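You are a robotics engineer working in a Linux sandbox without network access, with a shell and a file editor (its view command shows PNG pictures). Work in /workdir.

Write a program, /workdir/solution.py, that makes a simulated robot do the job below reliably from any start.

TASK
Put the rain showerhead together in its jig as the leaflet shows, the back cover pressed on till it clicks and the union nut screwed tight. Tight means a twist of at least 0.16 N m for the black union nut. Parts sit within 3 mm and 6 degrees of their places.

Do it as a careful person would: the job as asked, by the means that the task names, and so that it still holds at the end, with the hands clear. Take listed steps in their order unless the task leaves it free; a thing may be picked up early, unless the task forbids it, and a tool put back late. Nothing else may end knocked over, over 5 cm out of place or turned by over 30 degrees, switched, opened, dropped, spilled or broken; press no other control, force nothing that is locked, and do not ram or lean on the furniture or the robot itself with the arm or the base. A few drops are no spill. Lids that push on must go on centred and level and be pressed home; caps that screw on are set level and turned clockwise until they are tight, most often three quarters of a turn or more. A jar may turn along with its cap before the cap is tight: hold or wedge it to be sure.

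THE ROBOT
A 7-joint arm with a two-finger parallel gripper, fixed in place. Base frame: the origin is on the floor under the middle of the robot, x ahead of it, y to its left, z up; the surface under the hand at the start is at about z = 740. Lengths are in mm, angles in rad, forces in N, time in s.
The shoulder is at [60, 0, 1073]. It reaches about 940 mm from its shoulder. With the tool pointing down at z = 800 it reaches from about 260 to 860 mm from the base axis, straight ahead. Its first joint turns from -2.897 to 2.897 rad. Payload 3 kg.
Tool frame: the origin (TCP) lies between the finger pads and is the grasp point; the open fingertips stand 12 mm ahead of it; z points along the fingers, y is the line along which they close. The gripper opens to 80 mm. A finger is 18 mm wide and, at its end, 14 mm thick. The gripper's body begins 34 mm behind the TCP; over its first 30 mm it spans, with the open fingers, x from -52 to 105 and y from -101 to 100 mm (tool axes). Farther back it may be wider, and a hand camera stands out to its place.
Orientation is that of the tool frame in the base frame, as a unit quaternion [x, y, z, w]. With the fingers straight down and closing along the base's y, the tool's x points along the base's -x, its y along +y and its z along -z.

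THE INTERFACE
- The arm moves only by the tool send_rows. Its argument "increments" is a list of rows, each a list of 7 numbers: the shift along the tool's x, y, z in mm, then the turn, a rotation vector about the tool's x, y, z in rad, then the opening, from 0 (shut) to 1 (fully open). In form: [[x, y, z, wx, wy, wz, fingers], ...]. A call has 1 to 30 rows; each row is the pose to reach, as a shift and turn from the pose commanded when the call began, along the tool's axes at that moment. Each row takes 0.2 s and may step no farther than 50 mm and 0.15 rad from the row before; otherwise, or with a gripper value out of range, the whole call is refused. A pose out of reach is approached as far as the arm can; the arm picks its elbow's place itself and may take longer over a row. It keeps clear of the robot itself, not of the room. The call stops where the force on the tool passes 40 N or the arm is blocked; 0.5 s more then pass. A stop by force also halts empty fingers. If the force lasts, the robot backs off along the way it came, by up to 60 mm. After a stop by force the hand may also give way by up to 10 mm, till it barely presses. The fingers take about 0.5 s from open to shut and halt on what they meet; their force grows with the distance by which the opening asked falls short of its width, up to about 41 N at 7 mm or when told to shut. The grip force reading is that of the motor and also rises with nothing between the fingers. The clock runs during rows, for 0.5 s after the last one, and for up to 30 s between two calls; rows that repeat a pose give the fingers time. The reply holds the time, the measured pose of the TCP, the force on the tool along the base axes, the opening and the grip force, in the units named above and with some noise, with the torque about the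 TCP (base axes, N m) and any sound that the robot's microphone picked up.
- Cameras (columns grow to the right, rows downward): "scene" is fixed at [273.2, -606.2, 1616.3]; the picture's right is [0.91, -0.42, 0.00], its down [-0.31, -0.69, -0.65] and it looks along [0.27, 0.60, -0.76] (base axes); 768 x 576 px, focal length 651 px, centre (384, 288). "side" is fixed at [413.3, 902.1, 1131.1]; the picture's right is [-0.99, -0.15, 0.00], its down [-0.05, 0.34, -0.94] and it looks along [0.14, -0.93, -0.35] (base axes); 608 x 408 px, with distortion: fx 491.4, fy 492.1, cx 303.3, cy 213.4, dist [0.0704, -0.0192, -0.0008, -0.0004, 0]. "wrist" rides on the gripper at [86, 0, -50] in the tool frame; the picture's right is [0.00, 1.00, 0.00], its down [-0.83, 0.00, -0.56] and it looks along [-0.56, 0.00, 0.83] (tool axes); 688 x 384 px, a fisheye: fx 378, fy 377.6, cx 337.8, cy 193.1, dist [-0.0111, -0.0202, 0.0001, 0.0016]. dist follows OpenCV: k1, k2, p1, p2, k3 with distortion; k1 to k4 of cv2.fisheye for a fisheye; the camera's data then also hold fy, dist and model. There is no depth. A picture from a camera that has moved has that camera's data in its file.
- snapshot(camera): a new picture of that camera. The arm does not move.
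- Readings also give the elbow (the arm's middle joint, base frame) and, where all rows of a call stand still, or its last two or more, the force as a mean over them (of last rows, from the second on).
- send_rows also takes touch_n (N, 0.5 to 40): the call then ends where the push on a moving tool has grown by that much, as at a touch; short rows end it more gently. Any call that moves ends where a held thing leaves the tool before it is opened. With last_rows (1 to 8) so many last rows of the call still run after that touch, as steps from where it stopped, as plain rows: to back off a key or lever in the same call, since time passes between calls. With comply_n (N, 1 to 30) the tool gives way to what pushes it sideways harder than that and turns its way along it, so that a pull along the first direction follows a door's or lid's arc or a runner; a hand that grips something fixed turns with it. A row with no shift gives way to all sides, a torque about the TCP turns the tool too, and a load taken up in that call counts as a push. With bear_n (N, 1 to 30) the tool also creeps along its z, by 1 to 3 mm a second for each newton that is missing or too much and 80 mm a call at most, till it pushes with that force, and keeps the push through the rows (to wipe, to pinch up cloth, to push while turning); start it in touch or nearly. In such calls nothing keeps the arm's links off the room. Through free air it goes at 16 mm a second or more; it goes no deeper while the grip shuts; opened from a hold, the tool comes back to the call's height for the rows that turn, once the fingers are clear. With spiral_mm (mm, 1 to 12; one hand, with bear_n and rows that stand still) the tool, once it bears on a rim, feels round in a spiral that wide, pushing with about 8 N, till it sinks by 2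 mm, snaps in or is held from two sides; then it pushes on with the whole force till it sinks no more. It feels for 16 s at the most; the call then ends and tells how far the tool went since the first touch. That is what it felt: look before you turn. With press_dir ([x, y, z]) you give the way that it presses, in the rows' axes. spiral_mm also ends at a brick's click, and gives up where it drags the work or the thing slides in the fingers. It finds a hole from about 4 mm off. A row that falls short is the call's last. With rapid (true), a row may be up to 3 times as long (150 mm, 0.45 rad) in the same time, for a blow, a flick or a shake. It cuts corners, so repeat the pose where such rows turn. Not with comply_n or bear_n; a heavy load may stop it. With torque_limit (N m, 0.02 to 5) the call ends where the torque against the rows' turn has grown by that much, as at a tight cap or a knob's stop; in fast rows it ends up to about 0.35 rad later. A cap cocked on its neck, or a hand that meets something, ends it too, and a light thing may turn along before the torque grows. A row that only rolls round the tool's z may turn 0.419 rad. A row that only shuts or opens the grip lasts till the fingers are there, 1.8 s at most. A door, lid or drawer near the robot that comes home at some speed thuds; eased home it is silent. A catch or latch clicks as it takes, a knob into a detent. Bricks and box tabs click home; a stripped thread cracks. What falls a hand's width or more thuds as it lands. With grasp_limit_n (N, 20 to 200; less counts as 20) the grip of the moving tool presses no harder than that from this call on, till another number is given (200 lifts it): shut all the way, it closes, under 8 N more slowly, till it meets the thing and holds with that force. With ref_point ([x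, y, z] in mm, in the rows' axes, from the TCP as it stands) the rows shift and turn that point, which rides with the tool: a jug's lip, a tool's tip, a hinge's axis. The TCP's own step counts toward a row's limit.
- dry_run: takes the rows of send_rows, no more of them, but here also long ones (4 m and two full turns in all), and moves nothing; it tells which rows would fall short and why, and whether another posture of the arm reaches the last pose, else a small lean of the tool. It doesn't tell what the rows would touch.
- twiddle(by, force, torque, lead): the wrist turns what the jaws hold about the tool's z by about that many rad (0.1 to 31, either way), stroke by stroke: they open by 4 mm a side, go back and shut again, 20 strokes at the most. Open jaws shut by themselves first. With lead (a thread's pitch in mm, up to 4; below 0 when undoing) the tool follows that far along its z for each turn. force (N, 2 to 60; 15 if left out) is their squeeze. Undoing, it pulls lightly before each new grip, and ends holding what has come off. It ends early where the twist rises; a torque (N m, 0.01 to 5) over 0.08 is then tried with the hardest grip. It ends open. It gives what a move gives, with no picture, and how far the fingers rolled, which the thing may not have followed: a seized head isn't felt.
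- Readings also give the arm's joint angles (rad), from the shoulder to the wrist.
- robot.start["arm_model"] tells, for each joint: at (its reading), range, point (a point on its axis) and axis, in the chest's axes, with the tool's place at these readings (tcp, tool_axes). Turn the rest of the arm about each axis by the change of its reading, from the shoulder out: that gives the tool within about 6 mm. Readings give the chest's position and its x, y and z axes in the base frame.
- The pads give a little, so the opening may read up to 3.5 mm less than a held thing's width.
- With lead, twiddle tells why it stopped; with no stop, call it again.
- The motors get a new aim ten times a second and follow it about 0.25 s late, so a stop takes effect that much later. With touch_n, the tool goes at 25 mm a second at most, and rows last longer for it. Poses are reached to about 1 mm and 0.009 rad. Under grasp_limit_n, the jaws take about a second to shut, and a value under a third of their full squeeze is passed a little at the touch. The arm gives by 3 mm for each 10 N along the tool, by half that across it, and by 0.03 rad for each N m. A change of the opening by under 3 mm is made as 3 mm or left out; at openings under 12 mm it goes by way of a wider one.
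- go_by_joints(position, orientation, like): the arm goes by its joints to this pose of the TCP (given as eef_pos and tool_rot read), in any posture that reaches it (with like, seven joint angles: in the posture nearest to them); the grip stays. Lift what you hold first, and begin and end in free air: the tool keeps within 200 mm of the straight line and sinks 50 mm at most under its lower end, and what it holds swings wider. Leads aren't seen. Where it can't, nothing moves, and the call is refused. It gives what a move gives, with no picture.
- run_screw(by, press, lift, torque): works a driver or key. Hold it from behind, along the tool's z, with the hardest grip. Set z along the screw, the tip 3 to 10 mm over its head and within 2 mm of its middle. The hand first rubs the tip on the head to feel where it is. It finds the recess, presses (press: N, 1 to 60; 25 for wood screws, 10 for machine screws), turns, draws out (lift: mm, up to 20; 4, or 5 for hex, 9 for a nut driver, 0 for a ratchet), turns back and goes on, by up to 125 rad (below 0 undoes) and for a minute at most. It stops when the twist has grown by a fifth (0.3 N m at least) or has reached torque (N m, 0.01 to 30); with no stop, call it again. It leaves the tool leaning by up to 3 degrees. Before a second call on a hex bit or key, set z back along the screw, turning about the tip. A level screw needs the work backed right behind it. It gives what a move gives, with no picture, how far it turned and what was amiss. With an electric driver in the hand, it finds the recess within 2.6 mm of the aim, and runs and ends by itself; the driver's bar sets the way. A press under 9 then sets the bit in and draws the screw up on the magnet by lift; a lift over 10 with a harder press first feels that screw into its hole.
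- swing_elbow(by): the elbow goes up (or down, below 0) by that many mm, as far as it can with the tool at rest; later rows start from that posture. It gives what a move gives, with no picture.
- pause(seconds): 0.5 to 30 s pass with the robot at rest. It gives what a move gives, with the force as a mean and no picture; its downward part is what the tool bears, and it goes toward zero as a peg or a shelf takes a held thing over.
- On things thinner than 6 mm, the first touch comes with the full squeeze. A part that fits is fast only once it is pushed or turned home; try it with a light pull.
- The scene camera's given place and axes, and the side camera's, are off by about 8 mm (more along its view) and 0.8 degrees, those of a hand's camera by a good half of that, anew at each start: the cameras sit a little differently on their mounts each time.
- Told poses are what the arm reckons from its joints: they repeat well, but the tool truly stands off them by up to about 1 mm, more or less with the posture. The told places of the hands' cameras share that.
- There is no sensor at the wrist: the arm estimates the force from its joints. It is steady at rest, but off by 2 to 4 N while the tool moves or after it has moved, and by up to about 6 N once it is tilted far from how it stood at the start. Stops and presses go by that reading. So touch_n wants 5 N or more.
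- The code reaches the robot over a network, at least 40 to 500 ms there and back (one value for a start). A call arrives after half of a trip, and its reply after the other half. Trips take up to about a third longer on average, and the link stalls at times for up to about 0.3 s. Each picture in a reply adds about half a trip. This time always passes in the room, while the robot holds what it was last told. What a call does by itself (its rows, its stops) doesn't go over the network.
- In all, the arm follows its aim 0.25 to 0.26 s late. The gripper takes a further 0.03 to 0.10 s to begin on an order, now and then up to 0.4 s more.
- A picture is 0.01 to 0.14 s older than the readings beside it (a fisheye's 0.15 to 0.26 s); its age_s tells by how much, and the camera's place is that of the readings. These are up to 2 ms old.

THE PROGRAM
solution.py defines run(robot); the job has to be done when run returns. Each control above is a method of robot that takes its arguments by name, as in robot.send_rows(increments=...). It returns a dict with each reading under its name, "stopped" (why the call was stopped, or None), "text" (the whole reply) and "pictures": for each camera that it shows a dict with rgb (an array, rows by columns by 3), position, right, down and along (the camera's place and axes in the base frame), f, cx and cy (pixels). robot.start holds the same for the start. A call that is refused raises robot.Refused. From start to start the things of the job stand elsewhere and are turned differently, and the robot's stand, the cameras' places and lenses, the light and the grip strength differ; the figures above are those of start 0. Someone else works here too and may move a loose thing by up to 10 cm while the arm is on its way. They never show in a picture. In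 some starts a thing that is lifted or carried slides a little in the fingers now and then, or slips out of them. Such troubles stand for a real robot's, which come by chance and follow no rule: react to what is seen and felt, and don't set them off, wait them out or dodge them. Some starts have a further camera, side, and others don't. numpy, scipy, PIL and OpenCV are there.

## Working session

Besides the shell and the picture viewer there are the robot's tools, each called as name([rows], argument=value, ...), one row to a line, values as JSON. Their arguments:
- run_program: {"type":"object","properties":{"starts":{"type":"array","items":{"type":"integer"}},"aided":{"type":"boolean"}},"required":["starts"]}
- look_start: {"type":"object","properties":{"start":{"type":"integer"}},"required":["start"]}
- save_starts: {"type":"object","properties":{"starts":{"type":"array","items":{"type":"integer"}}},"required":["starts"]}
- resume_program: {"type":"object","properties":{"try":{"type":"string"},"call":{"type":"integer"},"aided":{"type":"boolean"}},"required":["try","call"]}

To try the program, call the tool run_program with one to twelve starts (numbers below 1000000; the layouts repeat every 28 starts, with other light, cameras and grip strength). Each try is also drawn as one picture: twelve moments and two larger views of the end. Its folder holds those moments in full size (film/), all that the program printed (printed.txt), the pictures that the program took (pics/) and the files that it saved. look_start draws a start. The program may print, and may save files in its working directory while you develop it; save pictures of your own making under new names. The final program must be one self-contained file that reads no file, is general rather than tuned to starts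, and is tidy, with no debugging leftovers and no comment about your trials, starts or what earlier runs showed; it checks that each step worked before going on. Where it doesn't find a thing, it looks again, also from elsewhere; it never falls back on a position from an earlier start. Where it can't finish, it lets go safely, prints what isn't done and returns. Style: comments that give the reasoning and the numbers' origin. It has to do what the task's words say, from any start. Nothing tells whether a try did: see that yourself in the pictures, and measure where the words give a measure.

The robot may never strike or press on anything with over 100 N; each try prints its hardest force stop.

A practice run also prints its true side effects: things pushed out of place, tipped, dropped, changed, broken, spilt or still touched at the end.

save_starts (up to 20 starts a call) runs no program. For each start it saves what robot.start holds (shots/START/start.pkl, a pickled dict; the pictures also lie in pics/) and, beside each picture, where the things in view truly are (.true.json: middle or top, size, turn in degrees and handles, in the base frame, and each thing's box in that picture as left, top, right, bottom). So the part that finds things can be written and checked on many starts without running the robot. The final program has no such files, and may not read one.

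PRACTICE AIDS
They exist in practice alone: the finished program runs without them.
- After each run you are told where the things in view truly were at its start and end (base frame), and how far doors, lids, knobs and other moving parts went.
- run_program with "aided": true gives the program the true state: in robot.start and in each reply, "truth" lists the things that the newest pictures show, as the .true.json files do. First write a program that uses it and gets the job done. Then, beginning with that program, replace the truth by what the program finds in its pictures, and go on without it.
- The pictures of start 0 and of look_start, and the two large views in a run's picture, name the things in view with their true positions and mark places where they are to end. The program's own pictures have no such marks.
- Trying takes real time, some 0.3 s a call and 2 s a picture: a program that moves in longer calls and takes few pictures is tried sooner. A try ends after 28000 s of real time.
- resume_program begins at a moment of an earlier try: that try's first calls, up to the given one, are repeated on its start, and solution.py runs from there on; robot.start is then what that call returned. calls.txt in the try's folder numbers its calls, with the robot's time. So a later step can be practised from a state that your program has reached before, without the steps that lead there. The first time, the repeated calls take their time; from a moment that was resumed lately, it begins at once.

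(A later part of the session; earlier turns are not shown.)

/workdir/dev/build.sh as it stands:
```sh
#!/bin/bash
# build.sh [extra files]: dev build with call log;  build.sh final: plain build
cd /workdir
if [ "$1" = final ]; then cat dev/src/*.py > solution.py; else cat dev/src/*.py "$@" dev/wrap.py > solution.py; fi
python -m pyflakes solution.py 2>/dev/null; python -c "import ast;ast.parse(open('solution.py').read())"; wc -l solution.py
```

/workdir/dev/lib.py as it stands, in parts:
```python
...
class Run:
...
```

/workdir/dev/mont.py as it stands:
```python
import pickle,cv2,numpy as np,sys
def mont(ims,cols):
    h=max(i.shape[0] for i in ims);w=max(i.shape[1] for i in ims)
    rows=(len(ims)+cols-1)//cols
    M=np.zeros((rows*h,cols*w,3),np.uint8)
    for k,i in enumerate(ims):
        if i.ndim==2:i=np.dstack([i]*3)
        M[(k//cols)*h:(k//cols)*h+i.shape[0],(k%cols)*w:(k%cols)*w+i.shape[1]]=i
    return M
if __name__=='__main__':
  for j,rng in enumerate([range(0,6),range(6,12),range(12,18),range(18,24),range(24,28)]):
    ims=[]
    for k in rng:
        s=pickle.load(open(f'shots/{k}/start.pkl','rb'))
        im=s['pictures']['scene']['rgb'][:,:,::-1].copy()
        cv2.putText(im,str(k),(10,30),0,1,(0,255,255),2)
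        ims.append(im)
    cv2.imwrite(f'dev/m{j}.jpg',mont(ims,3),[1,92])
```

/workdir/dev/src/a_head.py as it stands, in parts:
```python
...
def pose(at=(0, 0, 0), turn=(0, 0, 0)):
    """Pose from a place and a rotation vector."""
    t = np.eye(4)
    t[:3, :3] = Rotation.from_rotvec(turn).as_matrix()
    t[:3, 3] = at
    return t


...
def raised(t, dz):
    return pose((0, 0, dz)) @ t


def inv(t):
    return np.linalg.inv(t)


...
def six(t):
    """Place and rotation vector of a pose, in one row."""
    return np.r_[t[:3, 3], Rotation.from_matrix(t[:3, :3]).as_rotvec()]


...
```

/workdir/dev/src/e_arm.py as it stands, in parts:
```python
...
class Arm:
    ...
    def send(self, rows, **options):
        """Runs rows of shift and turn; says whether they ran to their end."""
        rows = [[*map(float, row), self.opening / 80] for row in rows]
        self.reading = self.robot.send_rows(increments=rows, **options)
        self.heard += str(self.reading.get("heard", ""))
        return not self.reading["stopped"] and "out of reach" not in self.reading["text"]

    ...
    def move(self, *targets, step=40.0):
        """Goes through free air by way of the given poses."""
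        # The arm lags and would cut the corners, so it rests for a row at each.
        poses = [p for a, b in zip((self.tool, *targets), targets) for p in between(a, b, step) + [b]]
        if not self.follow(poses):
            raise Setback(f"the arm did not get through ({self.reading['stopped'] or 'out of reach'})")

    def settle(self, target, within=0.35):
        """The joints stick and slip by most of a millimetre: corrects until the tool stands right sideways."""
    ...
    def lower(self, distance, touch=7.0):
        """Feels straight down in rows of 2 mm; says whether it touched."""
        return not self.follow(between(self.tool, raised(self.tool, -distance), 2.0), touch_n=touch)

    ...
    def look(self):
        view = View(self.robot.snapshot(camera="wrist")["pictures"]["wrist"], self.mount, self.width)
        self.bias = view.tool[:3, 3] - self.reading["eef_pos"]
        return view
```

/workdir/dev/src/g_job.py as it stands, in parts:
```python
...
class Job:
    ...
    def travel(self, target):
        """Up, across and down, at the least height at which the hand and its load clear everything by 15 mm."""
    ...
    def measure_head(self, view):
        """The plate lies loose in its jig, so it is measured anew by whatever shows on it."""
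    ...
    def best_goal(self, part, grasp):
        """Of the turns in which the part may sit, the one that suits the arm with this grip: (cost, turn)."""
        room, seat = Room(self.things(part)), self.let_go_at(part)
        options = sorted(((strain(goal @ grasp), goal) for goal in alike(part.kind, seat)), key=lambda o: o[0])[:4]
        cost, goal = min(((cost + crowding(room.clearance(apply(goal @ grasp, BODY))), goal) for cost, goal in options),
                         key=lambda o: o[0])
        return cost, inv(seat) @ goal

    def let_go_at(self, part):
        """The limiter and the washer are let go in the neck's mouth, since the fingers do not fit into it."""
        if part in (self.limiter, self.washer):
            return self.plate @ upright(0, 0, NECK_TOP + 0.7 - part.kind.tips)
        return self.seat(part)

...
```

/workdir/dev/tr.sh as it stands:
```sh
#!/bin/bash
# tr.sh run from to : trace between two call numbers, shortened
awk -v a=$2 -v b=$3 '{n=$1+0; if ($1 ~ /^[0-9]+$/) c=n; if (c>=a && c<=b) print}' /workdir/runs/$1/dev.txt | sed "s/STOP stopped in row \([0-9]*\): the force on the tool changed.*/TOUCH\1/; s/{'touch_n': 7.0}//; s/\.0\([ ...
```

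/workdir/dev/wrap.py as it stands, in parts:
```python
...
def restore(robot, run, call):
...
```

```bash
cd /workdir/dev; ./tr.sh 023_start3 200 256 190; echo; ./tr.sh 023_start5 180 222 190
```

```text
 200 t=326 grip<put n=2 p=[644.4,-144.3,826.5] F=[-0.1,0,0.9] w=27.8/0.1 
 201 t=327 move<put n=5 p=[644.4,-143.8,886.5] F=[-0.4,0.3,1.1] w=27.8/0.0 
201 inspect strainer washer
 202 t=330 move<travel<look_from n=9 p=[680.3,-134.9,871.1] F=[1.5,-1.4,0.3] w=27.8/0.1 
 203 FIT measure_head s=0.72 d=[0.4 1.0 -0.2 0.0 -0.0 0.1] 
 203 FIT inspect s=0.77 d=[-0.7 -0.9 0.2 -0.0 1.1 -0] est [642.3,-144.6,803.4] true red [644,-144,803] -40.0 0 [798,808]
 seated [-1.1 0.5 48.0 0.0 0.0 -75]
203 take ball joint
203 plan ball joint
 plan: part [764.4 -522.8 740.0 0.0 0.0 -30] grasp [0.0 0.0 46.9 0.0 -30.0 0] twist 0.08 reach 24
 204 t=334 move<travel<look_from n=17 p=[764.3,-522.4,880.5] F=[0.8,-1.5,2.2] w=32.8/0.1 
 205 FIT follow_up s=0.83 d=[2.0 -1.8 -0.2 0.0 -0.0 0] est [765.2,-525.4,761.9] true chrome [767,-525,762] 114.0 0 [740,784]
 206 t=337 move<travel<look_from n=7 p=[767.1,-525.4,821.9] F=[0.7,-1.7,2.1] w=32.8/0.1 
 207 FIT follow_up s=0.81 d=[0.3 -0.4 -0.2 -0.0 0.0 0] est [765.4,-525.9,761.7] true chrome [767,-525,762] 114.0 0 [740,784]
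 208 t=338 move<settle<take n=2 p=[766.1,-525.9,800.4] F=[0.7,-0.2,2.7] w=32.8/0.1 
 209 t=340 lower<take n=7 p=[766.4,-525,786.4] F=[-0.8,-1.5,2.6] w=32.8/0.0 
 210 t=342 grip<take n=2 p=[766.4,-525.1,786.4] F=[-1.1,-1.5,2.5] w=18.7/36.3 
 211 FIT check_grip s=0.64 d=[0.0 0.0 0.2 -0.0 0.4 -0] est [766,-525.6,761.8] true chrome [767,-525,762] 114.0 0 [740,784]
211 put ball joint
 212 t=344 move<travel<put n=18 p=[766.5,-525.2,877.5] F=[0,-0.3,2.2] w=0.0/27.8 STOP stopped in row 3: the held thing left the tool; the commanded pose is now the measured one 
212 SETBACK in put: the arm did not get through (stopped in row 3: the held thing left the tool; the commanded pose is now the measured one)
212 recover
 213 t=345 move<recover n=3 p=[766.3,-525.3,927.3] F=[0.7,-2.1,2.2] w=0.0/27.9 
213 take ball joint
213 find_all
 214 t=346 grip<survey<find_all n=2 p=[766.3,-525.2,927.3] F=[0.7,-2.2,2] w=79.8/0.1 
 215 t=351 move<travel<look_from n=19 p=[625.6,-138.7,1070.7] F=[0.5,-0.7,-0.1] w=79.8/0.0 
 217 t=354 move<travel<look_from n=14 p=[604.1,212.2,1069.3] F=[0.8,-0.2,0.6] w=79.8/0.0 
 219 t=358 move<travel<look_from n=12 p=[355.6,224.5,1070.8] F=[0.9,0.2,-0.7] w=79.8/0.1 
 221 t=361 move<travel<look_from n=14 p=[410.9,-90.7,1070] F=[-0.5,0.6,-0.3] w=79.8/0.1 
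 223 t=365 move<travel<look_from n=14 p=[226.1,-354.4,1069.7] F=[0,-2,-0.6] w=79.8/0.0 
 225 t=368 move<travel<look_from n=12 p=[456.7,-449.7,1071] F=[0.9,-2.1,0.2] w=79.8/0.1 
226 find ball joint
 -> True [765.0 -526.0 740.0 0.0 0.0 0]
226 plan ball joint
 plan: part [765.0 -526.0 740.0 0.0 0.0 -30] grasp [0.0 0.0 46.9 0.0 -30.0 0] twist 0.08 reach 22
 227 t=374 move<travel<look_from n=17 p=[765,-526,881] F=[0.5,-1.9,1.7] w=33.0/0.0 
 228 FIT follow_up s=0.86 d=[0.9 0.5 -0.1 0.0 -0.0 -0] est [766.1,-526,762] true chrome [768,-526,762] 104.0 0 [740,784]
 229 t=376 move<travel<look_from n=7 p=[767.4,-526,822.5] F=[1.6,-0.8,2.3] w=33.0/0.1 
 230 FIT follow_up s=0.79 d=[0.4 0.5 -0.5 -0.0 0.0 0] est [766.6,-525.8,761.6] true chrome [768,-526,762] 104.0 0 [740,784]
 231 t=377 move<settle<take n=2 p=[768.2,-525.5,799.7] F=[0.8,-1.1,2.9] w=33.0/0.0 
 232 t=379 lower<take n=7 p=[767.6,-525.4,786.3] F=[0.4,0.5,1.3] w=33.0/0.1 
 233 t=381 grip<take n=2 p=[767.7,-525.3,786.5] F=[0.4,0.9,1.6] w=18.5/35.8 
 234 FIT check_grip s=0.58 d=[0.0 -0.1 0.3 -0.1 0.5 -0] est [767.1,-525.8,762.1] true chrome [768,-526,762] 104.0 0 [740,784]
 234 FIT check_grip s=0.63 d=[-2.7 -0.2 -0.1 -0.0 4.9 0] est [766.2,-525.4,761.6] true chrome [768,-526,762] 104.0 0 [740,784]
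234 put ball joint
 235 t=385 move<travel<put n=18 p=[641.2,-144,883.1] F=[0.4,0,0.8] w=18.5/36.5 
 236 FIT check_grip s=0.63 d=[-0.2 0.1 0.6 -0.1 -1.8 -0] est [640.6,-144.3,858.7] true chrome [644,-143,859] 149.0 5 [835,882]
 236 FIT measure_head s=0.63 d=[-0.6 -0.2 -0.3 -0.0 0.0 0.3] 
 237 t=387 move<settle<put n=2 p=[643.5,-143.1,863.8] F=[0.4,-0.4,1] w=18.5/36.0 
 238 t=388 lower<put n=6 p=[643.4,-143.2,860.1] F=[-0.6,-1.5,1.7] w=18.5/35.8 TOUCH5
 239 t=390 move<put n=2 p=[643.9,-143,881.7] F=[0.5,-1.8,0.2] w=18.5/35.6 
 240 FIT check_grip s=0.65 d=[0.0 0.1 0.0 -0.0 -0.4 -0] est [642.5,-143.4,857.7] true chrome [646,-143,858] 150.0 3 [835,880]
 240 FIT measure_head s=0.72 d=[0.3 0.2 -0.2 -0.0 0.0 -0.1] 
 241 t=391 move<settle<put n=2 p=[644.2,-143.3,864.7] F=[-0.7,-1.5,0.6] w=18.5/36.5 
 242 t=392 move<settle<put n=2 p=[644.3,-143.7,864.5] F=[-0.2,-1.1,0.7] w=18.5/35.7 
 243 t=393 move<settle<put n=2 p=[643.3,-143.3,863.9] F=[-0.3,-0.6,0.1] w=18.5/36.2 
 244 t=394 move<settle<put n=2 p=[644.5,-142.8,863.2] F=[-0.4,-0.9,0.2] w=18.5/35.9 
 245 t=395 move<settle<put n=2 p=[644.6,-143.4,864] F=[-1.1,-1.1,0.3] w=18.5/35.7 
 246 t=396 move<settle<put n=2 p=[643.5,-143.2,863.6] F=[-1.4,-0.7,1.4] w=18.5/36.4 
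 247 t=398 lower<put n=6 p=[643.3,-143.4,860] F=[-1.6,-0.4,3.1] w=18.5/36.2 TOUCH4
 248 t=398 move<put n=2 p=[643.7,-142.8,881.5] F=[0.5,0,0.4] w=18.5/35.9 
 249 FIT check_grip s=0.65 d=[-0.3 0.0 -0.1 0.0 -1.5 -0] est [641.3,-143.2,857.1] true chrome [645,-142,857] 150.0 4 [834,880]
 249 FIT measure_head s=0.63 d=[-0.2 -0.2 -0.3 -0.0 0.0 0.2] 
 250 t=400 move<settle<put n=2 p=[646.2,-143,864.9] F=[0.3,-0.4,-0.1] w=18.5/36.1 
 251 t=402 lower<put n=6 p=[646.2,-142.8,860.3] F=[0.7,-1.2,0.8] w=18.5/35.9 TOUCH5
 252 t=403 move<put n=2 p=[646.6,-142.7,882] F=[-0.1,-1.6,0.7] w=18.5/35.4 
 253 FIT check_grip s=0.69 d=[-0.1 -0.1 0.0 -0.0 -0.4 0] est [643,-143.7,857.9] true chrome [647,-143,858] 150.0 3 [835,880]
 253 FIT measure_head s=0.64 d=[-0.2 0.1 -0.2 -0.0 0.0 -0.2] 
 254 t=404 move<settle<put n=2 p=[644,-142.9,864.5] F=[-1,-0.1,0.4] w=18.5/36.1 
 255 t=405 move<settle<put n=2 p=[644.6,-143.3,863.7] F=[-1.4,0.4,-0.1] w=18.5/35.6 
 256 t=406 move<settle<put n=2 p=[644.8,-143.1,863.6] F=[-1,-0.1,-0.4] w=18.5/35.7 

 180 t=312 move<settle<take n=2 p=[712.9,298.2,795.6] F=[-0.6,-0.7,-1.9] w=47.0/0.0 
 181 t=314 lower<take n=7 p=[713.3,298.3,782.3] F=[0.2,1.1,-1] w=47.0/0.0 
 182 t=315 grip<take n=2 p=[713.3,298.2,782.2] F=[0.6,1.6,-1.4] w=33.4/46.2 
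 183 FIT check_grip s=0.67 d=[0.3 -0.3 0.4 0.2 -0.1 0] est [714,299.1,766.3] true shower [713,299,767] 45.0 0 [740,793]
183 put back cover
 184 t=317 move<travel<put n=14 p=[681.8,325.9,839] F=[-0.5,0.6,-1.2] w=0.0/26.1 STOP stopped in row 5: the held thing left the tool; the commanded pose is now the measured one 
184 SETBACK in put: the arm did not get through (stopped in row 5: the held thing left the tool; the commanded pose is now the measured one)
184 recover
 185 t=318 move<recover n=3 p=[682.2,325.5,889.2] F=[0.6,1.1,-1.9] w=0.0/26.6 
185 take back cover
185 find_all
 186 t=320 grip<survey<find_all n=2 p=[682.2,325.6,889.5] F=[0.5,1,-1.9] w=79.4/0.1 
 187 t=324 move<travel<look_from n=16 p=[448.8,455.4,1069] F=[-1.1,1.2,-1.6] w=79.4/0.0 
 189 t=327 move<travel<look_from n=14 p=[138.7,623.2,1071.7] F=[0.3,1,-2] w=79.4/0.1 
 191 t=331 move<travel<look_from n=12 p=[-3.5,419.4,1071.1] F=[0.1,1.5,-0.9] w=79.4/0.1 
 193 t=334 move<travel<look_from n=14 p=[295.1,298.8,1068.2] F=[0,0.6,-0.1] w=79.4/0.0 
 195 t=338 move<travel<look_from n=14 p=[419,1.7,1070.6] F=[0.8,0.1,-1.2] w=79.4/0.1 
 197 t=341 move<travel<look_from n=12 p=[622.6,147.1,1071] F=[0.4,0.4,0.2] w=79.4/0.0 
198 find back cover
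 -> True [713.0 300.9 740.0 0.0 0.0 45.6]
198 plan back cover
 plan: part [713.0 300.9 740.0 0.0 0.0 45.6] grasp [0.0 0.0 42.0 0.0 0.0 0] twist 0.40 reach 82
 199 t=347 move<travel<look_from n=14 p=[712.9,299.3,875.6] F=[1.4,1,-2] w=47.4/0.0 
 200 FIT follow_up s=0.89 d=[0.7 0.1 0.3 -0.0 -0.0 0.2] est [713.4,301.5,766.3] true shower [712,301,767] 46.0 0 [740,793]
 201 t=350 move<travel<look_from n=7 p=[712.9,300.4,817.5] F=[-0.4,-0.2,-0.8] w=47.4/0.0 
 202 FIT follow_up s=0.83 d=[0.4 0.1 -0.9 0.0 0.0 -0] est [713.5,301.9,765.4] true shower [712,301,767] 46.0 0 [740,793]
 203 t=351 move<settle<take n=2 p=[713.8,301,795.8] F=[0,0.5,-1.9] w=47.4/0.0 
 204 t=352 move<settle<take n=2 p=[713.7,301,795.8] F=[-0.1,0.6,-1.7] w=47.4/0.1 
 205 t=354 lower<take n=8 p=[713.1,300.9,781.4] F=[0.5,-0.2,-1.3] w=47.4/0.0 
 206 t=356 grip<take n=2 p=[713.1,300.9,781.5] F=[0.8,0.2,-1.3] w=33.4/46.2 
 207 FIT check_grip s=0.64 d=[-0.1 0.1 0.5 0.4 -0.1 0.1] est [713.3,301.9,766.3] true shower [712,301,767] 46.0 0 [740,793]
207 put back cover
 208 t=360 move<travel<put n=14 p=[489.3,495.2,832.3] F=[-1.6,-0.1,-2.9] w=33.4/45.5 
 209 FIT check_grip s=0.64 d=[0.0 -0.2 -0.0 0.1 -0.0 -0] est [489.7,495.8,817.5] true shower [488,495,818] 45.0 0 [791,845]
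 210 t=361 move<settle<put n=2 p=[487.1,495.6,809.6] F=[1.8,0.3,-2.4] w=33.4/46.2 
 211 t=362 move<settle<put n=2 p=[487.1,495.6,809.7] F=[1.6,0.2,-2.3] w=33.4/46.1 
 212 t=363 move<settle<put n=2 p=[488.6,494.3,810.9] F=[1.6,-0.6,-2] w=33.4/45.5 
 213 t=364 move<settle<put n=2 p=[487.3,494.4,810] F=[0.7,-0.3,-1.4] w=33.4/45.8 
 214 t=365 move<settle<put n=2 p=[488.1,495.5,809.6] F=[0,0.1,-2.4] w=33.4/46.5 
 215 t=366 move<settle<put n=2 p=[488.5,494.5,810] F=[-0.8,-0.3,-2.6] w=33.4/45.3 
 216 t=367 move<settle<put n=2 p=[487.4,494.9,810.5] F=[0.1,0.9,-3.1] w=33.4/46.0 
 217 t=369 lower<put n=5 p=[487.5,495,803.4] F=[0.6,-0.3,-0.9] w=33.4/46.1 TOUCH5
 218 t=370 grip<put n=2 p=[487.6,495,803.3] F=[0.8,0.3,-0.8] w=41.4/0.1 
 219 t=372 move<put n=5 p=[486.8,495.4,863.5] F=[-0.1,1.9,0.3] w=41.4/0.0 
219 inspect back cover
 220 t=374 move<travel<look_from n=6 p=[473.7,479.7,877.9] F=[1.1,1.4,-1.9] w=41.4/0.0 
 221 FIT measure_head s=0.00 d=[0.0 0.0 0.0 0.0 0.0 -0] 
 221 FIT inspect s=0.83 d=[0.2 0.9 0.6 0.1 -0.0 0] est [487.8,496.2,788.2] true shower [486,495,789] 45.0 0 [762,815]
 seated [0.9 -0.2 11.5 0.0 0.0 -90]
221 press_cover
 222 t=376 move<travel<press_cover n=6 p=[487.8,495.8,839.7] F=[1.9,-1,-1.9] w=0.0/33.4 
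```

```bash
cd /workdir/dev; ls ../runs/023_start3 ../runs/023_start3/film; cat > /tmp/q.py <<'E'
exec(open('/workdir/dev/lib.py').read())
for run,calls in (('023_start3',(211,212,213)),('023_start5',(184,292))):
    R=Run(run)
    for c in calls:
        n,k,r=R.L[c]
        print(run,c,n); 
        if n=='send_rows':
            print(np.round(k['increments'],2)[:6]); print(r['text'][:700])
E
python /tmp/q.py
```

```text
../runs/023_start3:
calls.txt
dev.txt
film
film.png
log.pkl
pics
printed.txt
solution.py
states.pkl

../runs/023_start3/film:
00_0s.png
01_25s.png
02_46s.png
03_103s.png
04_121s.png
05_152s.png
06_183s.png
07_231s.png
08_271s.png
09_340s.png
10_402s.png
11_476s.png
023_start3 211 snapshot
023_start3 212 send_rows
[[ -16.     -0.01  -27.87   -0.      0.     -0.      0.  ]
 [ -32.     -0.02  -55.74   -0.      0.     -0.      0.  ]
 [ -48.     -0.03  -83.61   -0.      0.     -0.      0.  ]
 [ -48.     -0.03  -83.61   -0.     -0.     -0.      0.  ]
 [ -24.66   24.57  -97.01   -0.03    0.01   -0.05    0.  ]
 [  -1.33   49.16 -110.42   -0.07    0.02   -0.11    0.  ]]
time: 343.5
eef_pos: [766.5, -525.2, 877.5]
tool_rot: [0.247, 0.934, -0.065, 0.25]
ft_force: [0.0, -0.3, 2.2]
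moment: [0.07, 0.08, 0.03]
grip_width: 0.0
grip_force: 27.8
joint angles: [-0.41, 1.237, -0.482, 0.843, 0.73, 0.66, -0.428]
elbow: [341.1, -164.1, 1107.0]
joints allow a turn about the tool's z of: [2.443, -3.491]
chest position: [0.0, 0.0, 1073.0]
chest axes: [[1.0, 0.0, 0.0], [0.0, 1.0, 0.0], [0.0, 0.0, 1.0]]
stopped in row 3: the held thing left the tool; the commanded pose is now the measured one
023_start3 213 send_rows
[[-12.48   0.05 -21.66   0.     0.     0.     0.  ]
 [-24.95   0.1  -43.33   0.     0.     0.     0.  ]
 [-24.95   0.1  -43.33  -0.     0.    -0.     0.  ]]
time: 344.7
eef_pos: [766.3, -525.3, 927.3]
tool_rot: [0.247, 0.934, -0.065, 0.25]
ft_force: [0.7, -2.1, 2.2]
moment: [0.15, 0.06, 0.16]
grip_width: 0.0
grip_force: 27.9
joint angles: [-0.398, 1.15, -0.499, 0.878, 0.703, 0.714, -0.414]
elbow: [338.0, -158.9, 1136.0]
joints allow a turn about the tool's z of: [2.443, -3.491]
chest position: [0.0, 0.0, 1073.0]
chest axes: [[1.0, 0.0, 0.0], [0.0, 1.0, 0.0], [0.0, 0.0, 1.0]]
023_start5 184 send_rows
[[ -0.1    0.08 -28.67   0.     0.    -0.     0.  ]
 [ -0.19   0.17 -57.33   0.     0.    -0.     0.  ]
 [ -0.19   0.17 -57.33  -0.    -0.    -0.     0.  ]
 [  2.69  37.46 -57.23   0.     0.     0.01   0.  ]
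 [  5.58  74.76 -57.13   0.     0.     0.01   0.  ]
 [  8.46 112.05 -57.03   0.     0.     0.01   0.  ]]
time: 317.2
eef_pos: [681.8, 325.9, 839.0]
tool_rot: [-0.375, 0.927, -0.002, 0.001]
ft_force: [-0.5, 0.6, -1.2]
moment: [0.04, 0.01, 0.07]
grip_width: 0.0
grip_force: 26.1
joint angles: [0.374, 0.759, 0.131, 1.564, -0.127, 0.827, -0.215]
elbow: [314.0, 110.9, 1246.0]
joints allow a turn about the tool's z of: [2.793, -3.84]
chest position: [-0.1, -0.2, 1072.9]
chest axes: [[1.0, 0.0001, 0.0], [-0.0001, 1.0, 0.0], [0.0, 0.0, 1.0]]
stopped in row 5: the held thing left the tool; the commanded pose is now the measured one
023_start5 292 send_rows
[[  0.05   0.08 -32.13   0.    -0.    -0.     0.  ]
 [  0.09   0.16 -64.27   0.    -0.    -0.     0.  ]
 [  0.14   0.24 -96.4    0.    -0.    -0.     0.  ]
 [  0.14   0.24 -96.4   -0.     0.     0.     0.  ]
 [  0.27  37.89 -96.31   0.    -0.    -0.07   0.  ]
 [  0.41  75.54 -96.21   0.    -0.    -0.14   0.  ]]
time: 472.2
eef_pos: [542.2, 399.7, 880.1]
tool_rot: [-0.523, 0.852, -0.002, -0.002]
ft_force: [-0.2, -0.1, 0.2]
moment: [0.17, -0.07, -0.01]
grip_width: 0.0
grip_force: 32.8
joint angles: [0.517, 0.489, 0.187, 1.918, -0.134, 0.75, -0.321]
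elbow: [243.9, 122.1, 1313.8]
joints allow a turn about the tool's z of: [2.967, -3.84]
chest position: [-0.1, -0.3, 1072.9]
chest axes: [[1.0, 0.0, 0.0], [0.0, 1.0, 0.0], [0.0, 0.0, 1.0]]
heard: thud
stopped in row 13: the held thing left the tool; the commanded pose is now the measured one
```

```bash
cd /workdir/dev; ./tr.sh 023_start5 71 130 170 | grep -v "move<settle" ; echo; ./tr.sh 023_start2 155 190 170 | grep -v "move<settle"; ./tr.sh 023_start2 216 238 170 | grep -v "move<settle"
```

```text
 71 FIT measure_head s=1.00 d=[0.1 -0.5 -0.1 0.0 0.0 0.1] 
 71 FIT inspect s=0.80 d=[0.1 0.1 0.2 0.0 0.3 0.1] est [470.3,477.9,761.9] true blue [469,477,761] 135.0 0 [754,769]
 seated [0.1 24.1 4.0 0.0 0.0 0.1]
71 take grey strip 1
71 plan grey strip 1
 plan: part [314.6 598.2 740.0 0.0 0.0 52.5] grasp [0.0 0.0 19.8 0.0 0.0 0] twist -0.17 reach 147
 72 t=171 move<travel<look_from n=17 p=[313,597.8,854.8] F=[-0.5,1.8,-1.8] w=18.6/0.1 
 73 FIT follow_up s=0.95 d=[-0.4 0.3 0.6 0.0 0.0 0.1] est [314.1,598.1,748.1] true grey [313,597,747] -127.0 0 [740,755]
 74 t=173 move<travel<look_from n=7 p=[314.4,597.1,795.3] F=[-1.2,1,-1.8] w=18.6/0.0 
 75 FIT follow_up s=0.79 d=[0.1 -0.2 0.0 0.0 0.0 -0] est [314.4,598,748.1] true grey [313,597,747] -127.0 0 [740,755]
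 77 t=177 lower<take n=7 p=[313.8,597.8,760.7] F=[-1,0,-1.1] w=18.6/0.1 
 78 t=178 grip<take n=2 p=[313.7,597.8,760.4] F=[0,0.9,-0.7] w=8.6/46.0 
 79 FIT check_grip s=0.66 d=[0.2 0.1 -0.2 -0.0 -0.4 -0.1] est [313.8,598.6,747.9] true grey [312,597,748] -127.0 0 [740,755]
79 put grey strip 1
 80 t=183 move<travel<put n=18 p=[531.5,537.8,803.7] F=[0.3,1.3,-0.8] w=8.3/46.1 
 81 FIT check_grip s=0.69 d=[-2.1 -0.0 -0.4 0.4 1.3 0] est [533.7,537.2,790.4] true grey [531,537,788] -45.0 0 [780,796]
 81 FIT measure_head s=0.74 d=[-0.1 0.1 0.1 0.0 0.0 0.4] 
 83 t=187 lower<put n=6 p=[530.9,539.6,778.7] F=[-1.1,-1.2,-0.7] w=8.3/45.9 TOUCH5
 84 t=188 move<put n=2 p=[529.9,539.4,803.1] F=[0.2,-0.2,-1.7] w=8.3/46.0 
 85 FIT check_grip s=0.60 d=[0.1 0.1 -0.5 0.1 0.4 0.1] est [531.9,539,789.4] true grey [529,539,788] -45.0 1 [779,797]
 85 FIT measure_head s=0.74 d=[0.3 -0.2 -0.1 0.0 0.0 -0.3] 
 91 t=195 lower<put n=6 p=[530.6,540.1,778.8] F=[0.3,-0.9,-1] w=8.3/45.7 TOUCH5
 92 t=196 move<put n=2 p=[530,539.9,802.9] F=[-0.6,-0.3,-1.8] w=8.3/46.1 
 93 FIT check_grip s=0.59 d=[0.1 0.0 -0.3 0.1 0.2 0] est [531.4,539.7,788.9] true grey [529,540,788] -45.0 1 [778,797]
 93 FIT check_grip s=0.60 d=[0.3 0.0 -0.5 0.1 0.4 0] est [531.2,539.8,788.7] true grey [529,540,788] -45.0 1 [778,797]
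 93 FIT measure_head s=0.75 d=[0.3 0.1 0.0 0.0 0.0 0] 
 95 t=200 lower<put n=6 p=[530.7,540.5,779.2] F=[-0.2,1,-1.7] w=8.3/46.0 TOUCH6
 96 t=201 move<put n=2 p=[530.5,539.7,803.5] F=[-0.5,-0.6,-0.5] w=8.3/45.9 
 97 FIT check_grip s=0.61 d=[0.0 -0.0 -0.0 0.1 0.1 -0.1] est [532.2,539.9,789.5] true grey [530,540,788] -45.0 2 [778,798]
 97 FIT measure_head s=0.75 d=[-0.1 -0.5 0.0 0.0 0.0 -0] 
 104 t=210 lower<put n=6 p=[531.1,539.3,778.7] F=[-1.8,0,0.9] w=8.3/46.1 TOUCH6
 105 t=211 move<put n=2 p=[531.1,539.2,803.8] F=[0.3,1.1,-0.3] w=8.3/46.2 
 106 FIT check_grip s=0.63 d=[-0.2 0.0 0.2 0.0 0.2 -0.1] est [532.7,539.3,789.4] true grey [530,539,788] -45.0 2 [778,798]
 106 FIT measure_head s=0.75 d=[0.5 -0.5 0.2 0.0 0.0 -0] 
 108 t=214 lower<put n=6 p=[529.8,540.6,779.4] F=[-1.4,0.6,0.1] w=8.3/45.5 TOUCH6
 109 t=216 move<put n=2 p=[529.3,539.4,804.3] F=[-1.4,1.2,-1.6] w=8.3/46.1 
 110 FIT check_grip s=0.64 d=[-0.1 0.0 0.0 0.0 0.4 0.1] est [530.7,539.6,790] true grey [528,540,789] -45.0 2 [779,799]
 110 FIT measure_head s=0.75 d=[-0.7 0.7 -0.0 0.0 0.0 -0.1] 
 112 t=219 lower<put n=6 p=[531.7,540.8,779.9] F=[-0.1,-0.5,-0.1] w=8.3/45.6 TOUCH5
 113 t=220 move<put n=2 p=[531.4,540.2,804.2] F=[-0.8,0.6,-1.9] w=8.3/46.1 
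 114 FIT check_grip s=0.60 d=[-0.0 -0.2 0.0 -0.8 0.6 -0.1] est [533,540.2,790] true grey [531,540,789] -45.0 1 [780,798]
 114 FIT measure_head s=0.76 d=[0.1 -0.3 0.0 0.0 0.0 0] 
 119 t=226 lower<put n=6 p=[530,540.9,779.4] F=[-0.3,0.3,-0.3] w=8.3/45.8 TOUCH5
 120 t=227 move<put n=2 p=[529.4,541.4,803.5] F=[-0.3,1.3,-2] w=8.3/45.3 
 121 FIT check_grip s=0.63 d=[-0.0 0.0 -0.1 0.0 0.1 0.1] est [530.6,541.6,789.4] true grey [528,542,788] -45.0 2 [778,798]
 121 FIT measure_head s=0.76 d=[0.3 -0.1 0.0 0.0 0.0 0] 
 125 t=233 lower<put n=6 p=[532.5,538.8,777.4] F=[-1,1.9,-0.7] w=8.3/45.9 TOUCH6
 126 t=234 move<put n=2 p=[532.2,538.8,778.2] F=[-0.3,1.7,-0.7] w=8.3/46.2 
 127 t=235 grip<put n=2 p=[532.3,538.7,778.4] F=[0,1.5,-1.3] w=12.3/0.8 
 128 t=237 move<put n=5 p=[531.7,538.2,838.9] F=[-1.1,0,-0.4] w=12.3/0.0 
128 inspect grey strip 1
 129 t=239 move<travel<look_from n=7 p=[500.9,479.9,870.8] F=[0.5,-0.5,-2.3] w=12.3/0.1 
 130 FIT measure_head s=1.00 d=[-0.9 -0.1 -0.0 0.0 0.0 -0.1] 
 130 FIT inspect s=0.84 d=[0.5 -0.8 -0.5 -1.4 -0.3 0.1] est [533,540.3,761.2] true grey [531,539,761] -45.0 0 [754,769]
 seated [0.5 -63.8 4.0 0.0 0.0 0.1]
130 take blue strip 2
130 plan blue strip 2
 plan: part [243.0 438.7 740.0 0.0 0.0 48] grasp [-22.0 0.0 19.8 0.0 0.0 0] twist -0.24 reach 152

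 155 FIT follow_up s=0.00 d=[0.0 0.0 0.0 -0.0 -0.0 -0] est [854.2,-277.6,745.9] true green [852,-223,746] -74.0 0 [740,752]
155 find flow limiter
 -> True [852.9 -223.6 740.0 0.0 0.0 0]
155 plan flow limiter
 plan: part [852.9 -223.6 740.0 0.0 0.0 0] grasp [0.0 0.0 18.6 0.0 -12.0 0] twist 0.26 reach 16
 156 t=324 move<travel<look_from n=8 p=[852.2,-222.6,854] F=[1.4,0.4,-0.1] w=31.9/0.1 
 157 FIT follow_up s=0.97 d=[0.3 -0.1 -0.2 0.0 -0.0 0] est [853.2,-223.7,745.8] true green [852,-223,746] -74.0 0 [740,752]
 158 t=327 move<travel<look_from n=7 p=[853.1,-222.4,792.8] F=[-0.3,1.5,-1.3] w=31.9/0.1 
 159 FIT follow_up s=1.00 d=[-0.3 -0.1 0.3 0.0 -0.0 0] est [852.9,-223.8,746.1] true green [852,-223,746] -74.0 0 [740,752]
 162 t=333 lower<take n=8 p=[852.4,-223,757.9] F=[0.7,0.9,-0.1] w=31.9/0.0 
 163 t=335 grip<take n=2 p=[852.5,-222.8,757.9] F=[0.7,0.9,0] w=17.9/41.5 
 164 FIT check_grip s=0.93 d=[-0.1 0.1 -0.1 -0.0 0.1 0] est [852.8,-223.7,746.5] true green [852,-223,746] -74.0 0 [740,752]
164 put flow limiter
 165 t=339 move<travel<put n=14 p=[644,-95.1,855.6] F=[2.6,0.4,0.6] w=17.9/41.9 
 166 FIT check_grip s=0.98 d=[-0.0 0.1 -0.2 -0.1 0.3 0] est [644.6,-95.8,843.7] true green [644,-95,844] -59.0 0 [838,850]
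 166 FIT measure_head s=0.75 d=[0.6 -0.0 -0.4 -0.0 0.0 -0] 
 168 t=343 lower<put n=5 p=[644.6,-94.4,830.5] F=[0.9,0.9,-0.4] w=17.9/42.0 TOUCH4
 169 t=345 move<put n=2 p=[644.6,-94.3,855.5] F=[0.5,0,-0.4] w=17.9/42.3 
 170 FIT check_grip s=0.96 d=[0.0 0.0 0.0 -0.1 0.0 -0] est [645.1,-94.9,843.8] true green [644,-94,844] -60.0 1 [837,850]
 170 FIT measure_head s=0.71 d=[0.1 -0.1 -0.3 -0.0 0.0 -0] 
 176 t=354 lower<put n=5 p=[644.7,-95.3,830.8] F=[-0.2,-0.6,0.5] w=17.9/41.8 TOUCH5
 177 t=355 move<put n=2 p=[644.8,-95.1,855.5] F=[0.3,0.1,-2.1] w=17.9/42.0 
 178 FIT check_grip s=1.00 d=[-0.0 -0.0 -0.0 -0.0 0.0 -0] est [645.4,-95.6,843.4] true green [645,-95,843] -59.0 1 [837,850]
 178 FIT measure_head s=0.72 d=[-0.1 -0.0 -0.4 -0.0 0.0 0] 
 181 t=361 lower<put n=5 p=[645.3,-94.7,831.3] F=[0.9,-1.2,0.2] w=17.9/41.9 TOUCH4
 182 t=362 move<put n=2 p=[645.1,-94.3,855.9] F=[1.6,-0.5,-0.4] w=17.9/41.8 
 183 FIT check_grip s=0.98 d=[-0.0 0.0 0.0 -0.0 -0.1 0] est [645.9,-94.6,844] true green [645,-94,844] -60.0 1 [838,850]
 183 FIT measure_head s=0.71 d=[0.1 0.2 -0.4 -0.0 0.0 0] 
 186 t=368 lower<put n=5 p=[644.1,-94.8,828.2] F=[0.7,0.4,2] w=17.9/42.3 TOUCH5
 187 t=369 grip<put n=2 p=[644.1,-94.9,828.2] F=[0.6,0.1,1.6] w=28.1/0.1 
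 188 t=371 move<put n=5 p=[643.6,-95.2,888.2] F=[0.5,0.4,0.2] w=28.1/0.1 
188 inspect flow limiter
 189 t=374 move<travel<look_from n=11 p=[681.3,-84.1,859.5] F=[0.2,2.8,-1.5] w=28.1/0.0 
 190 FIT measure_head s=0.74 d=[0.5 -0.1 -0.1 -0.0 -0.0 -0.1] 
 190 FIT inspect s=0.71 d=[-1.3 0.5 0.2 0.3 -0.5 0] est [644.2,-95.2,792.5] true green [644,-94,792] -52.0 0 [786,798]
 seated [0.1 1.3 36.0 0.0 0.0 -75]
190 take strainer washer
190 plan strainer washer
 plan: part [456.9 -275.0 740.0 0.0 0.0 -15] grasp [0.0 0.0 16.0 0.0 0.0 0] twist 0.28 reach 180
 216 FIT check_grip s=0.98 d=[-0.0 0.2 0.0 -0.2 0.5 0] est [493.2,-405.3,762.2] true chrome [493,-405,762] 132.0 0 [740,784]
216 put ball joint
 217 t=425 move<travel<put n=16 p=[644.5,-93.3,878.5] F=[-1.4,0.1,-1] w=18.6/42.0 
 218 FIT check_grip s=0.95 d=[-0.0 -0.0 -0.1 -0.0 0.2 -0] est [644.6,-93.8,857] true chrome [645,-93,857] 162.0 0 [835,879]
 218 FIT measure_head s=0.79 d=[-0.7 -0.4 -0.2 -0.0 0.0 0] 
 221 t=431 lower<put n=6 p=[643.8,-93.8,855.8] F=[0.4,-1,0.7] w=18.6/41.9 TOUCH6
 222 t=432 move<put n=2 p=[644.4,-94.1,880] F=[2,1.1,-1] w=18.6/42.2 
 223 FIT check_grip s=0.91 d=[-0.0 -0.0 -0.0 -0.0 0.2 0] est [644.7,-94.8,858.7] true chrome [644,-94,859] 162.0 0 [837,881]
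 223 FIT measure_head s=0.77 d=[0.4 -0.1 -0.2 -0.0 0.0 -0] 
 226 t=438 lower<put n=6 p=[643.9,-93.8,856.4] F=[0,0,0.9] w=18.6/42.4 TOUCH5
 227 t=439 move<put n=2 p=[644.1,-94.1,879.2] F=[0.2,0.8,-0.2] w=18.6/42.1 
 228 FIT check_grip s=0.90 d=[-0.0 -0.0 -0.0 -0.0 0.1 0] est [644.7,-94.4,857.3] true chrome [644,-94,858] 162.0 1 [835,880]
 228 FIT measure_head s=0.78 d=[-0.3 -0.0 -0.2 -0.0 0.0 0.1] 
 230 t=443 lower<put n=6 p=[644.9,-94,856.9] F=[0.3,0.6,1.7] w=18.6/42.0 TOUCH5
 231 t=445 move<put n=2 p=[645,-93.6,880.5] F=[1,0.8,-1.4] w=18.6/42.0 
 232 FIT check_grip s=0.92 d=[-0.1 -0.0 -0.0 -0.0 0.1 -0] est [645.8,-94.3,858.6] true chrome [645,-93,859] 162.0 1 [837,881]
 232 FIT measure_head s=0.80 d=[0.4 -0.0 -0.2 0.0 0.0 -0.1] 
 234 t=449 lower<put n=6 p=[643.3,-94.4,851.8] F=[0.4,1,3.8] w=18.6/42.0 
 235 t=451 grip<put n=2 p=[643.3,-94.5,851.8] F=[1.4,1.1,-0.7] w=27.7/0.1 
 236 t=453 move<put n=5 p=[643,-94.1,909.6] F=[1.8,0.5,0] w=27.7/0.0 
236 inspect ball joint
 237 t=455 move<travel<look_from n=6 p=[624.4,-99.9,925.3] F=[2.2,3.5,-1] w=27.7/0.0 
 238 FIT measure_head s=0.88 d=[-0.2 0.1 -0.2 -0.0 0.0 -0.1] 
 238 FIT inspect s=0.81 d=[-0.8 -0.0 -0.1 -0.4 -0.4 0] est [643.8,-94.8,830.3] true chrome [644,-94,830] 162.0 0 [808,852]
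 seated [-0.2 0.8 57.9 -0.6 -0.1 -75]
238 take union nut
238 plan union nut
 plan: part [479.0 -153.7 740.0 0.0 0.0 -0] grasp [0.0 0.0 25.0 0.0 0.0 0] twist 0.31 reach 142
```

```bash
cd /workdir/dev; cat x1.py | head -30; cat > x2.py <<'E'


def wiggle(arm, centre, push=2.5, radius=2.0):
    a = np.arange(1, 25) * 2 * np.pi / 8
    r = radius * np.minimum(1, 0.3 + a / (4 * np.pi))
    z = arm.tool[2, 3] - push - centre[2, 3]
    ps = [pose((ri * np.cos(ai), ri * np.sin(ai), z)) @ centre for ai, ri in zip(a, r)]
    back = inv(arm.tool)
    arm.send([six(back @ p) for p in ps + [raised(centre, z)] * 2])


def run(robot):
    job = restore(robot, RUN, CALL)
    arm, part = job.arm, job.held
    turn = job.best_goal(part, job.grasp)[1]
    hover = 28
    job.travel(raised(job.let_go_at(part) @ turn @ job.grasp, hover))
    view = arm.look()
    if part is not job.cover: job.measure_head(view)
    for method in METHODS:
        for offset in OFFSETS:
            tool = job.let_go_at(part) @ turn @ pose((*offset, 0)) @ job.grasp
            arm.settle(raised(tool, part.aim + 2.5))
            t0 = arm.reading['time']
            arm.lower(part.aim + 5)
            h0 = arm.tool[2, 3] - tool[2, 3]
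            txt = ''
            if h0 > part.slack:
                if method == 'own':
                    wiggle(arm, tool)
                    txt = str(arm.reading['ft_force'])
                else:
                    arm.send([np.zeros(6)] * 2, bear_n=6, spiral_mm=4, press_dir=[float(v) for v in -arm.tool[2, :3]])
                    txt = str(arm.reading['ft_force']) + ' ' + arm.reading['text'].split('chest axes')[1].split('\n', 1)[-1][:230].replace('\n', ' ')
            h1 = arm.tool[2, 3] - tool[2, 3]
            xy = (arm.tool[:2, 3] - (job.let_go_at(part) @ turn @ job.grasp)[:2, 3]).round(1)
            print(method, offset, f'{h0:.1f} -> {h1:.1f}', xy, f"{arm.reading['time'] - t0:.0f}s", txt)
            arm.move(raised(arm.tool, tool[2, 3] + hover - arm.tool[2, 3]))
            view = arm.look()
            if part is not job.cover: job.measure_head(view)
            c = (view.tool @ inv(job.grasp))[:3, 3]
            b = min(LOG.truth, key=lambda u: np.linalg.norm(u['centre'] - c - (0, 0, 8)))
            print('     ', b['name'], (b['centre'] - c).round(1), b['tilt'], arm.width)
E
cat > mkx.sh <<'E'
#!/bin/bash
# mkx.sh file "python config"
cd /workdir/dev; (cat $1; echo; echo "$2") > /tmp/x.py; ./build.sh /tmp/x.py
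E
chmod +x mkx.sh; ./mkx.sh x2.py "RUN,CALL='023_start2',164; METHODS=('own','spiral'); OFFSETS=((1.5,0),(-1.8,0.5),(0,2),(0.5,-2))"
```

```text
def run(robot):
    job=restore(robot,'019_start6',169); arm=job.arm
    def say(tag):
        r=arm.reading
        t=[u for u in r.get('truth',[]) if 'cover' in u['name']]
        print(tag,r['eef_pos'],r['ft_force'],arm.heard,(r['stopped'] or '')[:0],t and t[0]['foot_top_z']); arm.heard=''
    def step(*d): arm.send([(*d,0,0,0)]*3)
    C=job.plate@job.cover.seated
    S=((70,0),(0,70),(-70,0),(0,-70))
    def at(x,y,z):
        tool=hand(C[:3,3]+(x,y,z+12),0); job.travel(raised(tool,5)); arm.settle(raised(tool,5),1); arm.lower(9); step(0,0,1.5)
    def off(n): arm.send([(0,0,-k,0,0,0) for k in range(2,n+8,2)])
    def probe(tag):
        z=[]
        for x,y in S:
            at(x,y,24); z.append((arm.reading['eef_pos'][2],arm.reading['ft_force'][2])); off(2)
        print(tag,z,arm.heard); arm.heard=''
    def push(limit,side=(0,0),stop=True):
        n=0; F0=np.array([-1,-0.7,0])
        while not (stop and 'snap' in arm.heard) and arm.reading['ft_force'][2]<limit:
            F=np.array(arm.reading['ft_force'])-F0
            d=np.r_[(F[:2]-side)/4-(0.4,0),-1.5]
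            step(*(arm.tool[:3,:3].T@d)); n+=1.5
            if arm.reading['stopped']: break
            if arm.reading['ft_force'][2]>18: print('   ',arm.reading['eef_pos'],arm.reading['ft_force'],arm.heard)
        return int(n)
    arm.grip(0)
    at(0,0,53); n=push(35,stop=False)
    say('push'); off(n); say('off'); probe('after')
1304 solution.py
```

resume_program(try="023_start2", call=164, aided=true)

```text
start 2: the program ran to its end; ended at 448 s after 52 calls; force stops 0; side effects: rain limiter is still touched; picture: runs/024_start2/film.png
truly, at the start (base frame, mm): grey nozzle strip middle [421.0, 250.0, 747.0], turned 90.0 degrees; blue nozzle strip middle [687.0, 124.0, 747.0], turned -94.0 degrees; blue nozzle strip middle [557.0, 105.0, 747.0], turned 64.0 degrees; grey nozzle strip middle [778.0, -9.0, 747.0], turned 93.0 degrees; white water spreader middle [548.0, 327.0, 745.0], turned 134.0 degrees; green flow limiter middle [853.0, -277.0, 746.0], turned -74.0 degrees; red strainer washer middle [454.0, -274.0, 745.0], turned 30.0 degrees; chrome ball joint middle [493.0, -405.0, 762.0], turned 132.0 degrees; shower back cover middle [683.0, -301.0, 766.0], turned -177.0 degrees; black union nut middle [478.0, -153.0, 754.0], turned -159.0 degrees; shower face plate middle [643.0, -94.0, 764.0], turned -90.0 degrees
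truly, at the end (base frame, mm): grey nozzle strip middle [706.0, -94.0, 761.0], turned 90.0 degrees; blue nozzle strip middle [668.0, -94.0, 761.0], turned -90.0 degrees; blue nozzle strip middle [620.0, -94.0, 761.0], turned 90.0 degrees; grey nozzle strip middle [581.0, -94.0, 761.0], turned 90.0 degrees; white water spreader middle [644.0, -94.0, 774.0], turned 90.0 degrees; green flow limiter middle [644.0, -94.0, 844.0], turned -60.0 degrees; red strainer washer middle [454.0, -274.0, 745.0], turned 30.0 degrees; chrome ball joint middle [493.0, -405.0, 762.0], turned 132.0 degrees; shower back cover middle [644.0, -94.0, 788.0], turned 180.0 degrees; black union nut middle [478.0, -153.0, 754.0], turned -159.0 degrees; shower face plate middle [644.0, -94.0, 764.0], turned -90.0 degrees; showerhead leaflet middle [931.0, 40.0, 873.0], turned -84.0 degrees
own (1.5, 0) 4.0 -> 1.4 [-0.4  0.4] 8s [-4.8, -0.2, 0.8]
      green flow limiter [-0.7  1.3  5.9] 0 17.9
own (-1.8, 0.5) 2.4 -> 0.1 [-1.7  0.2] 8s [2.3, -0.4, 1.0]
      green flow limiter [-0.5  1.   5.4] 0 17.9
own (0, 2) 3.4 -> 0.6 [0.1 1.6] 8s [1.5, -1.6, -0.1]
      green flow limiter [-0.9  0.3  5.4] 1 17.9
own (0.5, -2) 3.7 -> 0.2 [-0.4 -1.5] 8s [-3.8, 3.5, 1.9]
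      green flow limiter [-0.5  1.2  5.4] 1 17.9
spiral (1.5, 0) 4.3 -> 0.5 [-2.4 -0.2] 11s [3.4, 0.5, 0.4] stopped in row 2: it sank and bears again, or is held from two sides; the commanded pose is now the measured one
      green flow limiter [-0.8  0.8  5.2] 1 17.9
spiral (-1.8, 0.5) 0.3 -> 0.3 [-1.5 -0.1] 2s 
      green flow limiter [-0.8  0.9  6. ] 1 17.9
spiral (0, 2) 3.6 -> 0.2 [0.9 1.3] 9s [-0.8, 0.8, 0.6] stopped in row 2: it sank and bears again, or is held from two sides; the commanded pose is now the measured one
      green flow limiter [-0.9  1.   5.8] 0 17.9
spiral (0.5, -2) 4.0 -> -0.3 [-0.3  0.1] 11s [-0.6, -1.3, 0.7] stopped in row 2: it sank and bears again, or is held from two sides; the commanded pose is now the measured one
      green flow limiter [-0.6  0.8  5.7] 0 17.9
```

```bash
cd /workdir/dev; ./mkx.sh x2.py "RUN,CALL='023_start2',92; METHODS=('spiral','own'); OFFSETS=((2,0),(-2.5,0.5),(0,2),(1.5,-2))"; grep -E "^[0-9]+ put" ../runs/023_start2/dev.txt
```

```text
1304 solution.py
37 put grey strip 4
56 put blue strip 2
75 put blue strip 3
92 put grey strip 1
110 put spreader
128 put back cover
164 put flow limiter
199 put strainer washer
216 put ball joint
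248 put union nut
```

resume_program(try="023_start2", call=92, aided=true)

```text
start 2: the program ran to its end; ended at 316 s after 51 calls; force stops 0; side effects: rain strip0 is still touched; picture: runs/025_start2/film.png
truly, at the start (base frame, mm): grey nozzle strip middle [421.0, 250.0, 747.0], turned 90.0 degrees; blue nozzle strip middle [687.0, 124.0, 747.0], turned -94.0 degrees; blue nozzle strip middle [557.0, 105.0, 747.0], turned 64.0 degrees; grey nozzle strip middle [778.0, -9.0, 747.0], turned 93.0 degrees; white water spreader middle [548.0, 327.0, 745.0], turned 134.0 degrees; green flow limiter middle [853.0, -277.0, 746.0], turned -74.0 degrees; red strainer washer middle [454.0, -274.0, 745.0], turned 30.0 degrees; chrome ball joint middle [493.0, -405.0, 762.0], turned 132.0 degrees; shower back cover middle [683.0, -301.0, 766.0], turned -177.0 degrees; black union nut middle [478.0, -153.0, 754.0], turned -159.0 degrees; shower face plate middle [643.0, -94.0, 764.0], turned -90.0 degrees
truly, at the end (base frame, mm): grey nozzle strip middle [708.0, -93.0, 790.0], turned 90.0 degrees; blue nozzle strip middle [668.0, -94.0, 761.0], turned -90.0 degrees; blue nozzle strip middle [620.0, -94.0, 761.0], turned 90.0 degrees; grey nozzle strip middle [581.0, -93.0, 761.0], turned 90.0 degrees; white water spreader middle [548.0, 327.0, 745.0], turned 134.0 degrees; green flow limiter middle [853.0, -277.0, 746.0], turned -74.0 degrees; red strainer washer middle [454.0, -274.0, 745.0], turned 30.0 degrees; chrome ball joint middle [493.0, -405.0, 762.0], turned 132.0 degrees; shower back cover middle [683.0, -301.0, 766.0], turned -177.0 degrees; black union nut middle [478.0, -153.0, 754.0], turned -159.0 degrees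; shower face plate middle [644.0, -93.0, 764.0], turned -90.0 degrees; showerhead leaflet middle [931.0, 40.0, 873.0], turned -84.0 degrees
spiral (2, 0) 2.7 -> 2.7 [-0.   1.5] 2s 
      grey nozzle strip [-1.4  0.9  7.6] 1 8.7
spiral (-2.5, 0.5) 3.4 -> -0.2 [1.3 0.6] 13s [0.3, 0.0, -0.7] stopped in row 2: it sank and bears again, or is held from two sides; the commanded pose is now the measured one
      grey nozzle strip [-0.6  0.2  7.3] 0 8.7
spiral (0, 2) 1.0 -> 1.0 [-1.9 -0.9] 2s 
      grey nozzle strip [-1.2  0.6  7. ] 1 8.7
spiral (1.5, -2) 6.0 -> -0.0 [ 1.2 -0.6] 12s [1.3, 2.2, 0.4] stopped in row 2: it sank and bears again, or is held from two sides; the commanded pose is now the measured one
      grey nozzle strip [-0.8  0.8  7.3] 0 8.7
own (2, 0) 3.2 -> 1.0 [0.2 1.8] 8s [1.5, -2.1, -0.7]
      grey nozzle strip [-0.7  0.3  7.7] 1 8.7
own (-2.5, 0.5) 3.1 -> 0.9 [-0.2 -1.2] 8s [2.6, 1.9, 2.1]
      grey nozzle strip [-0.7  0.5  7.1] 1 8.7
own (0, 2) 1.1 -> 1.1 [-1.   0.1] 2s 
      grey nozzle strip [-0.7 -0.1  7.4] 1 8.7
own (1.5, -2) 4.4 -> 1.2 [1.8 1.5] 8s [-1.2, -2.5, -1.3]
      grey nozzle strip [-0.5  0.1  7.7] 1 8.7
```

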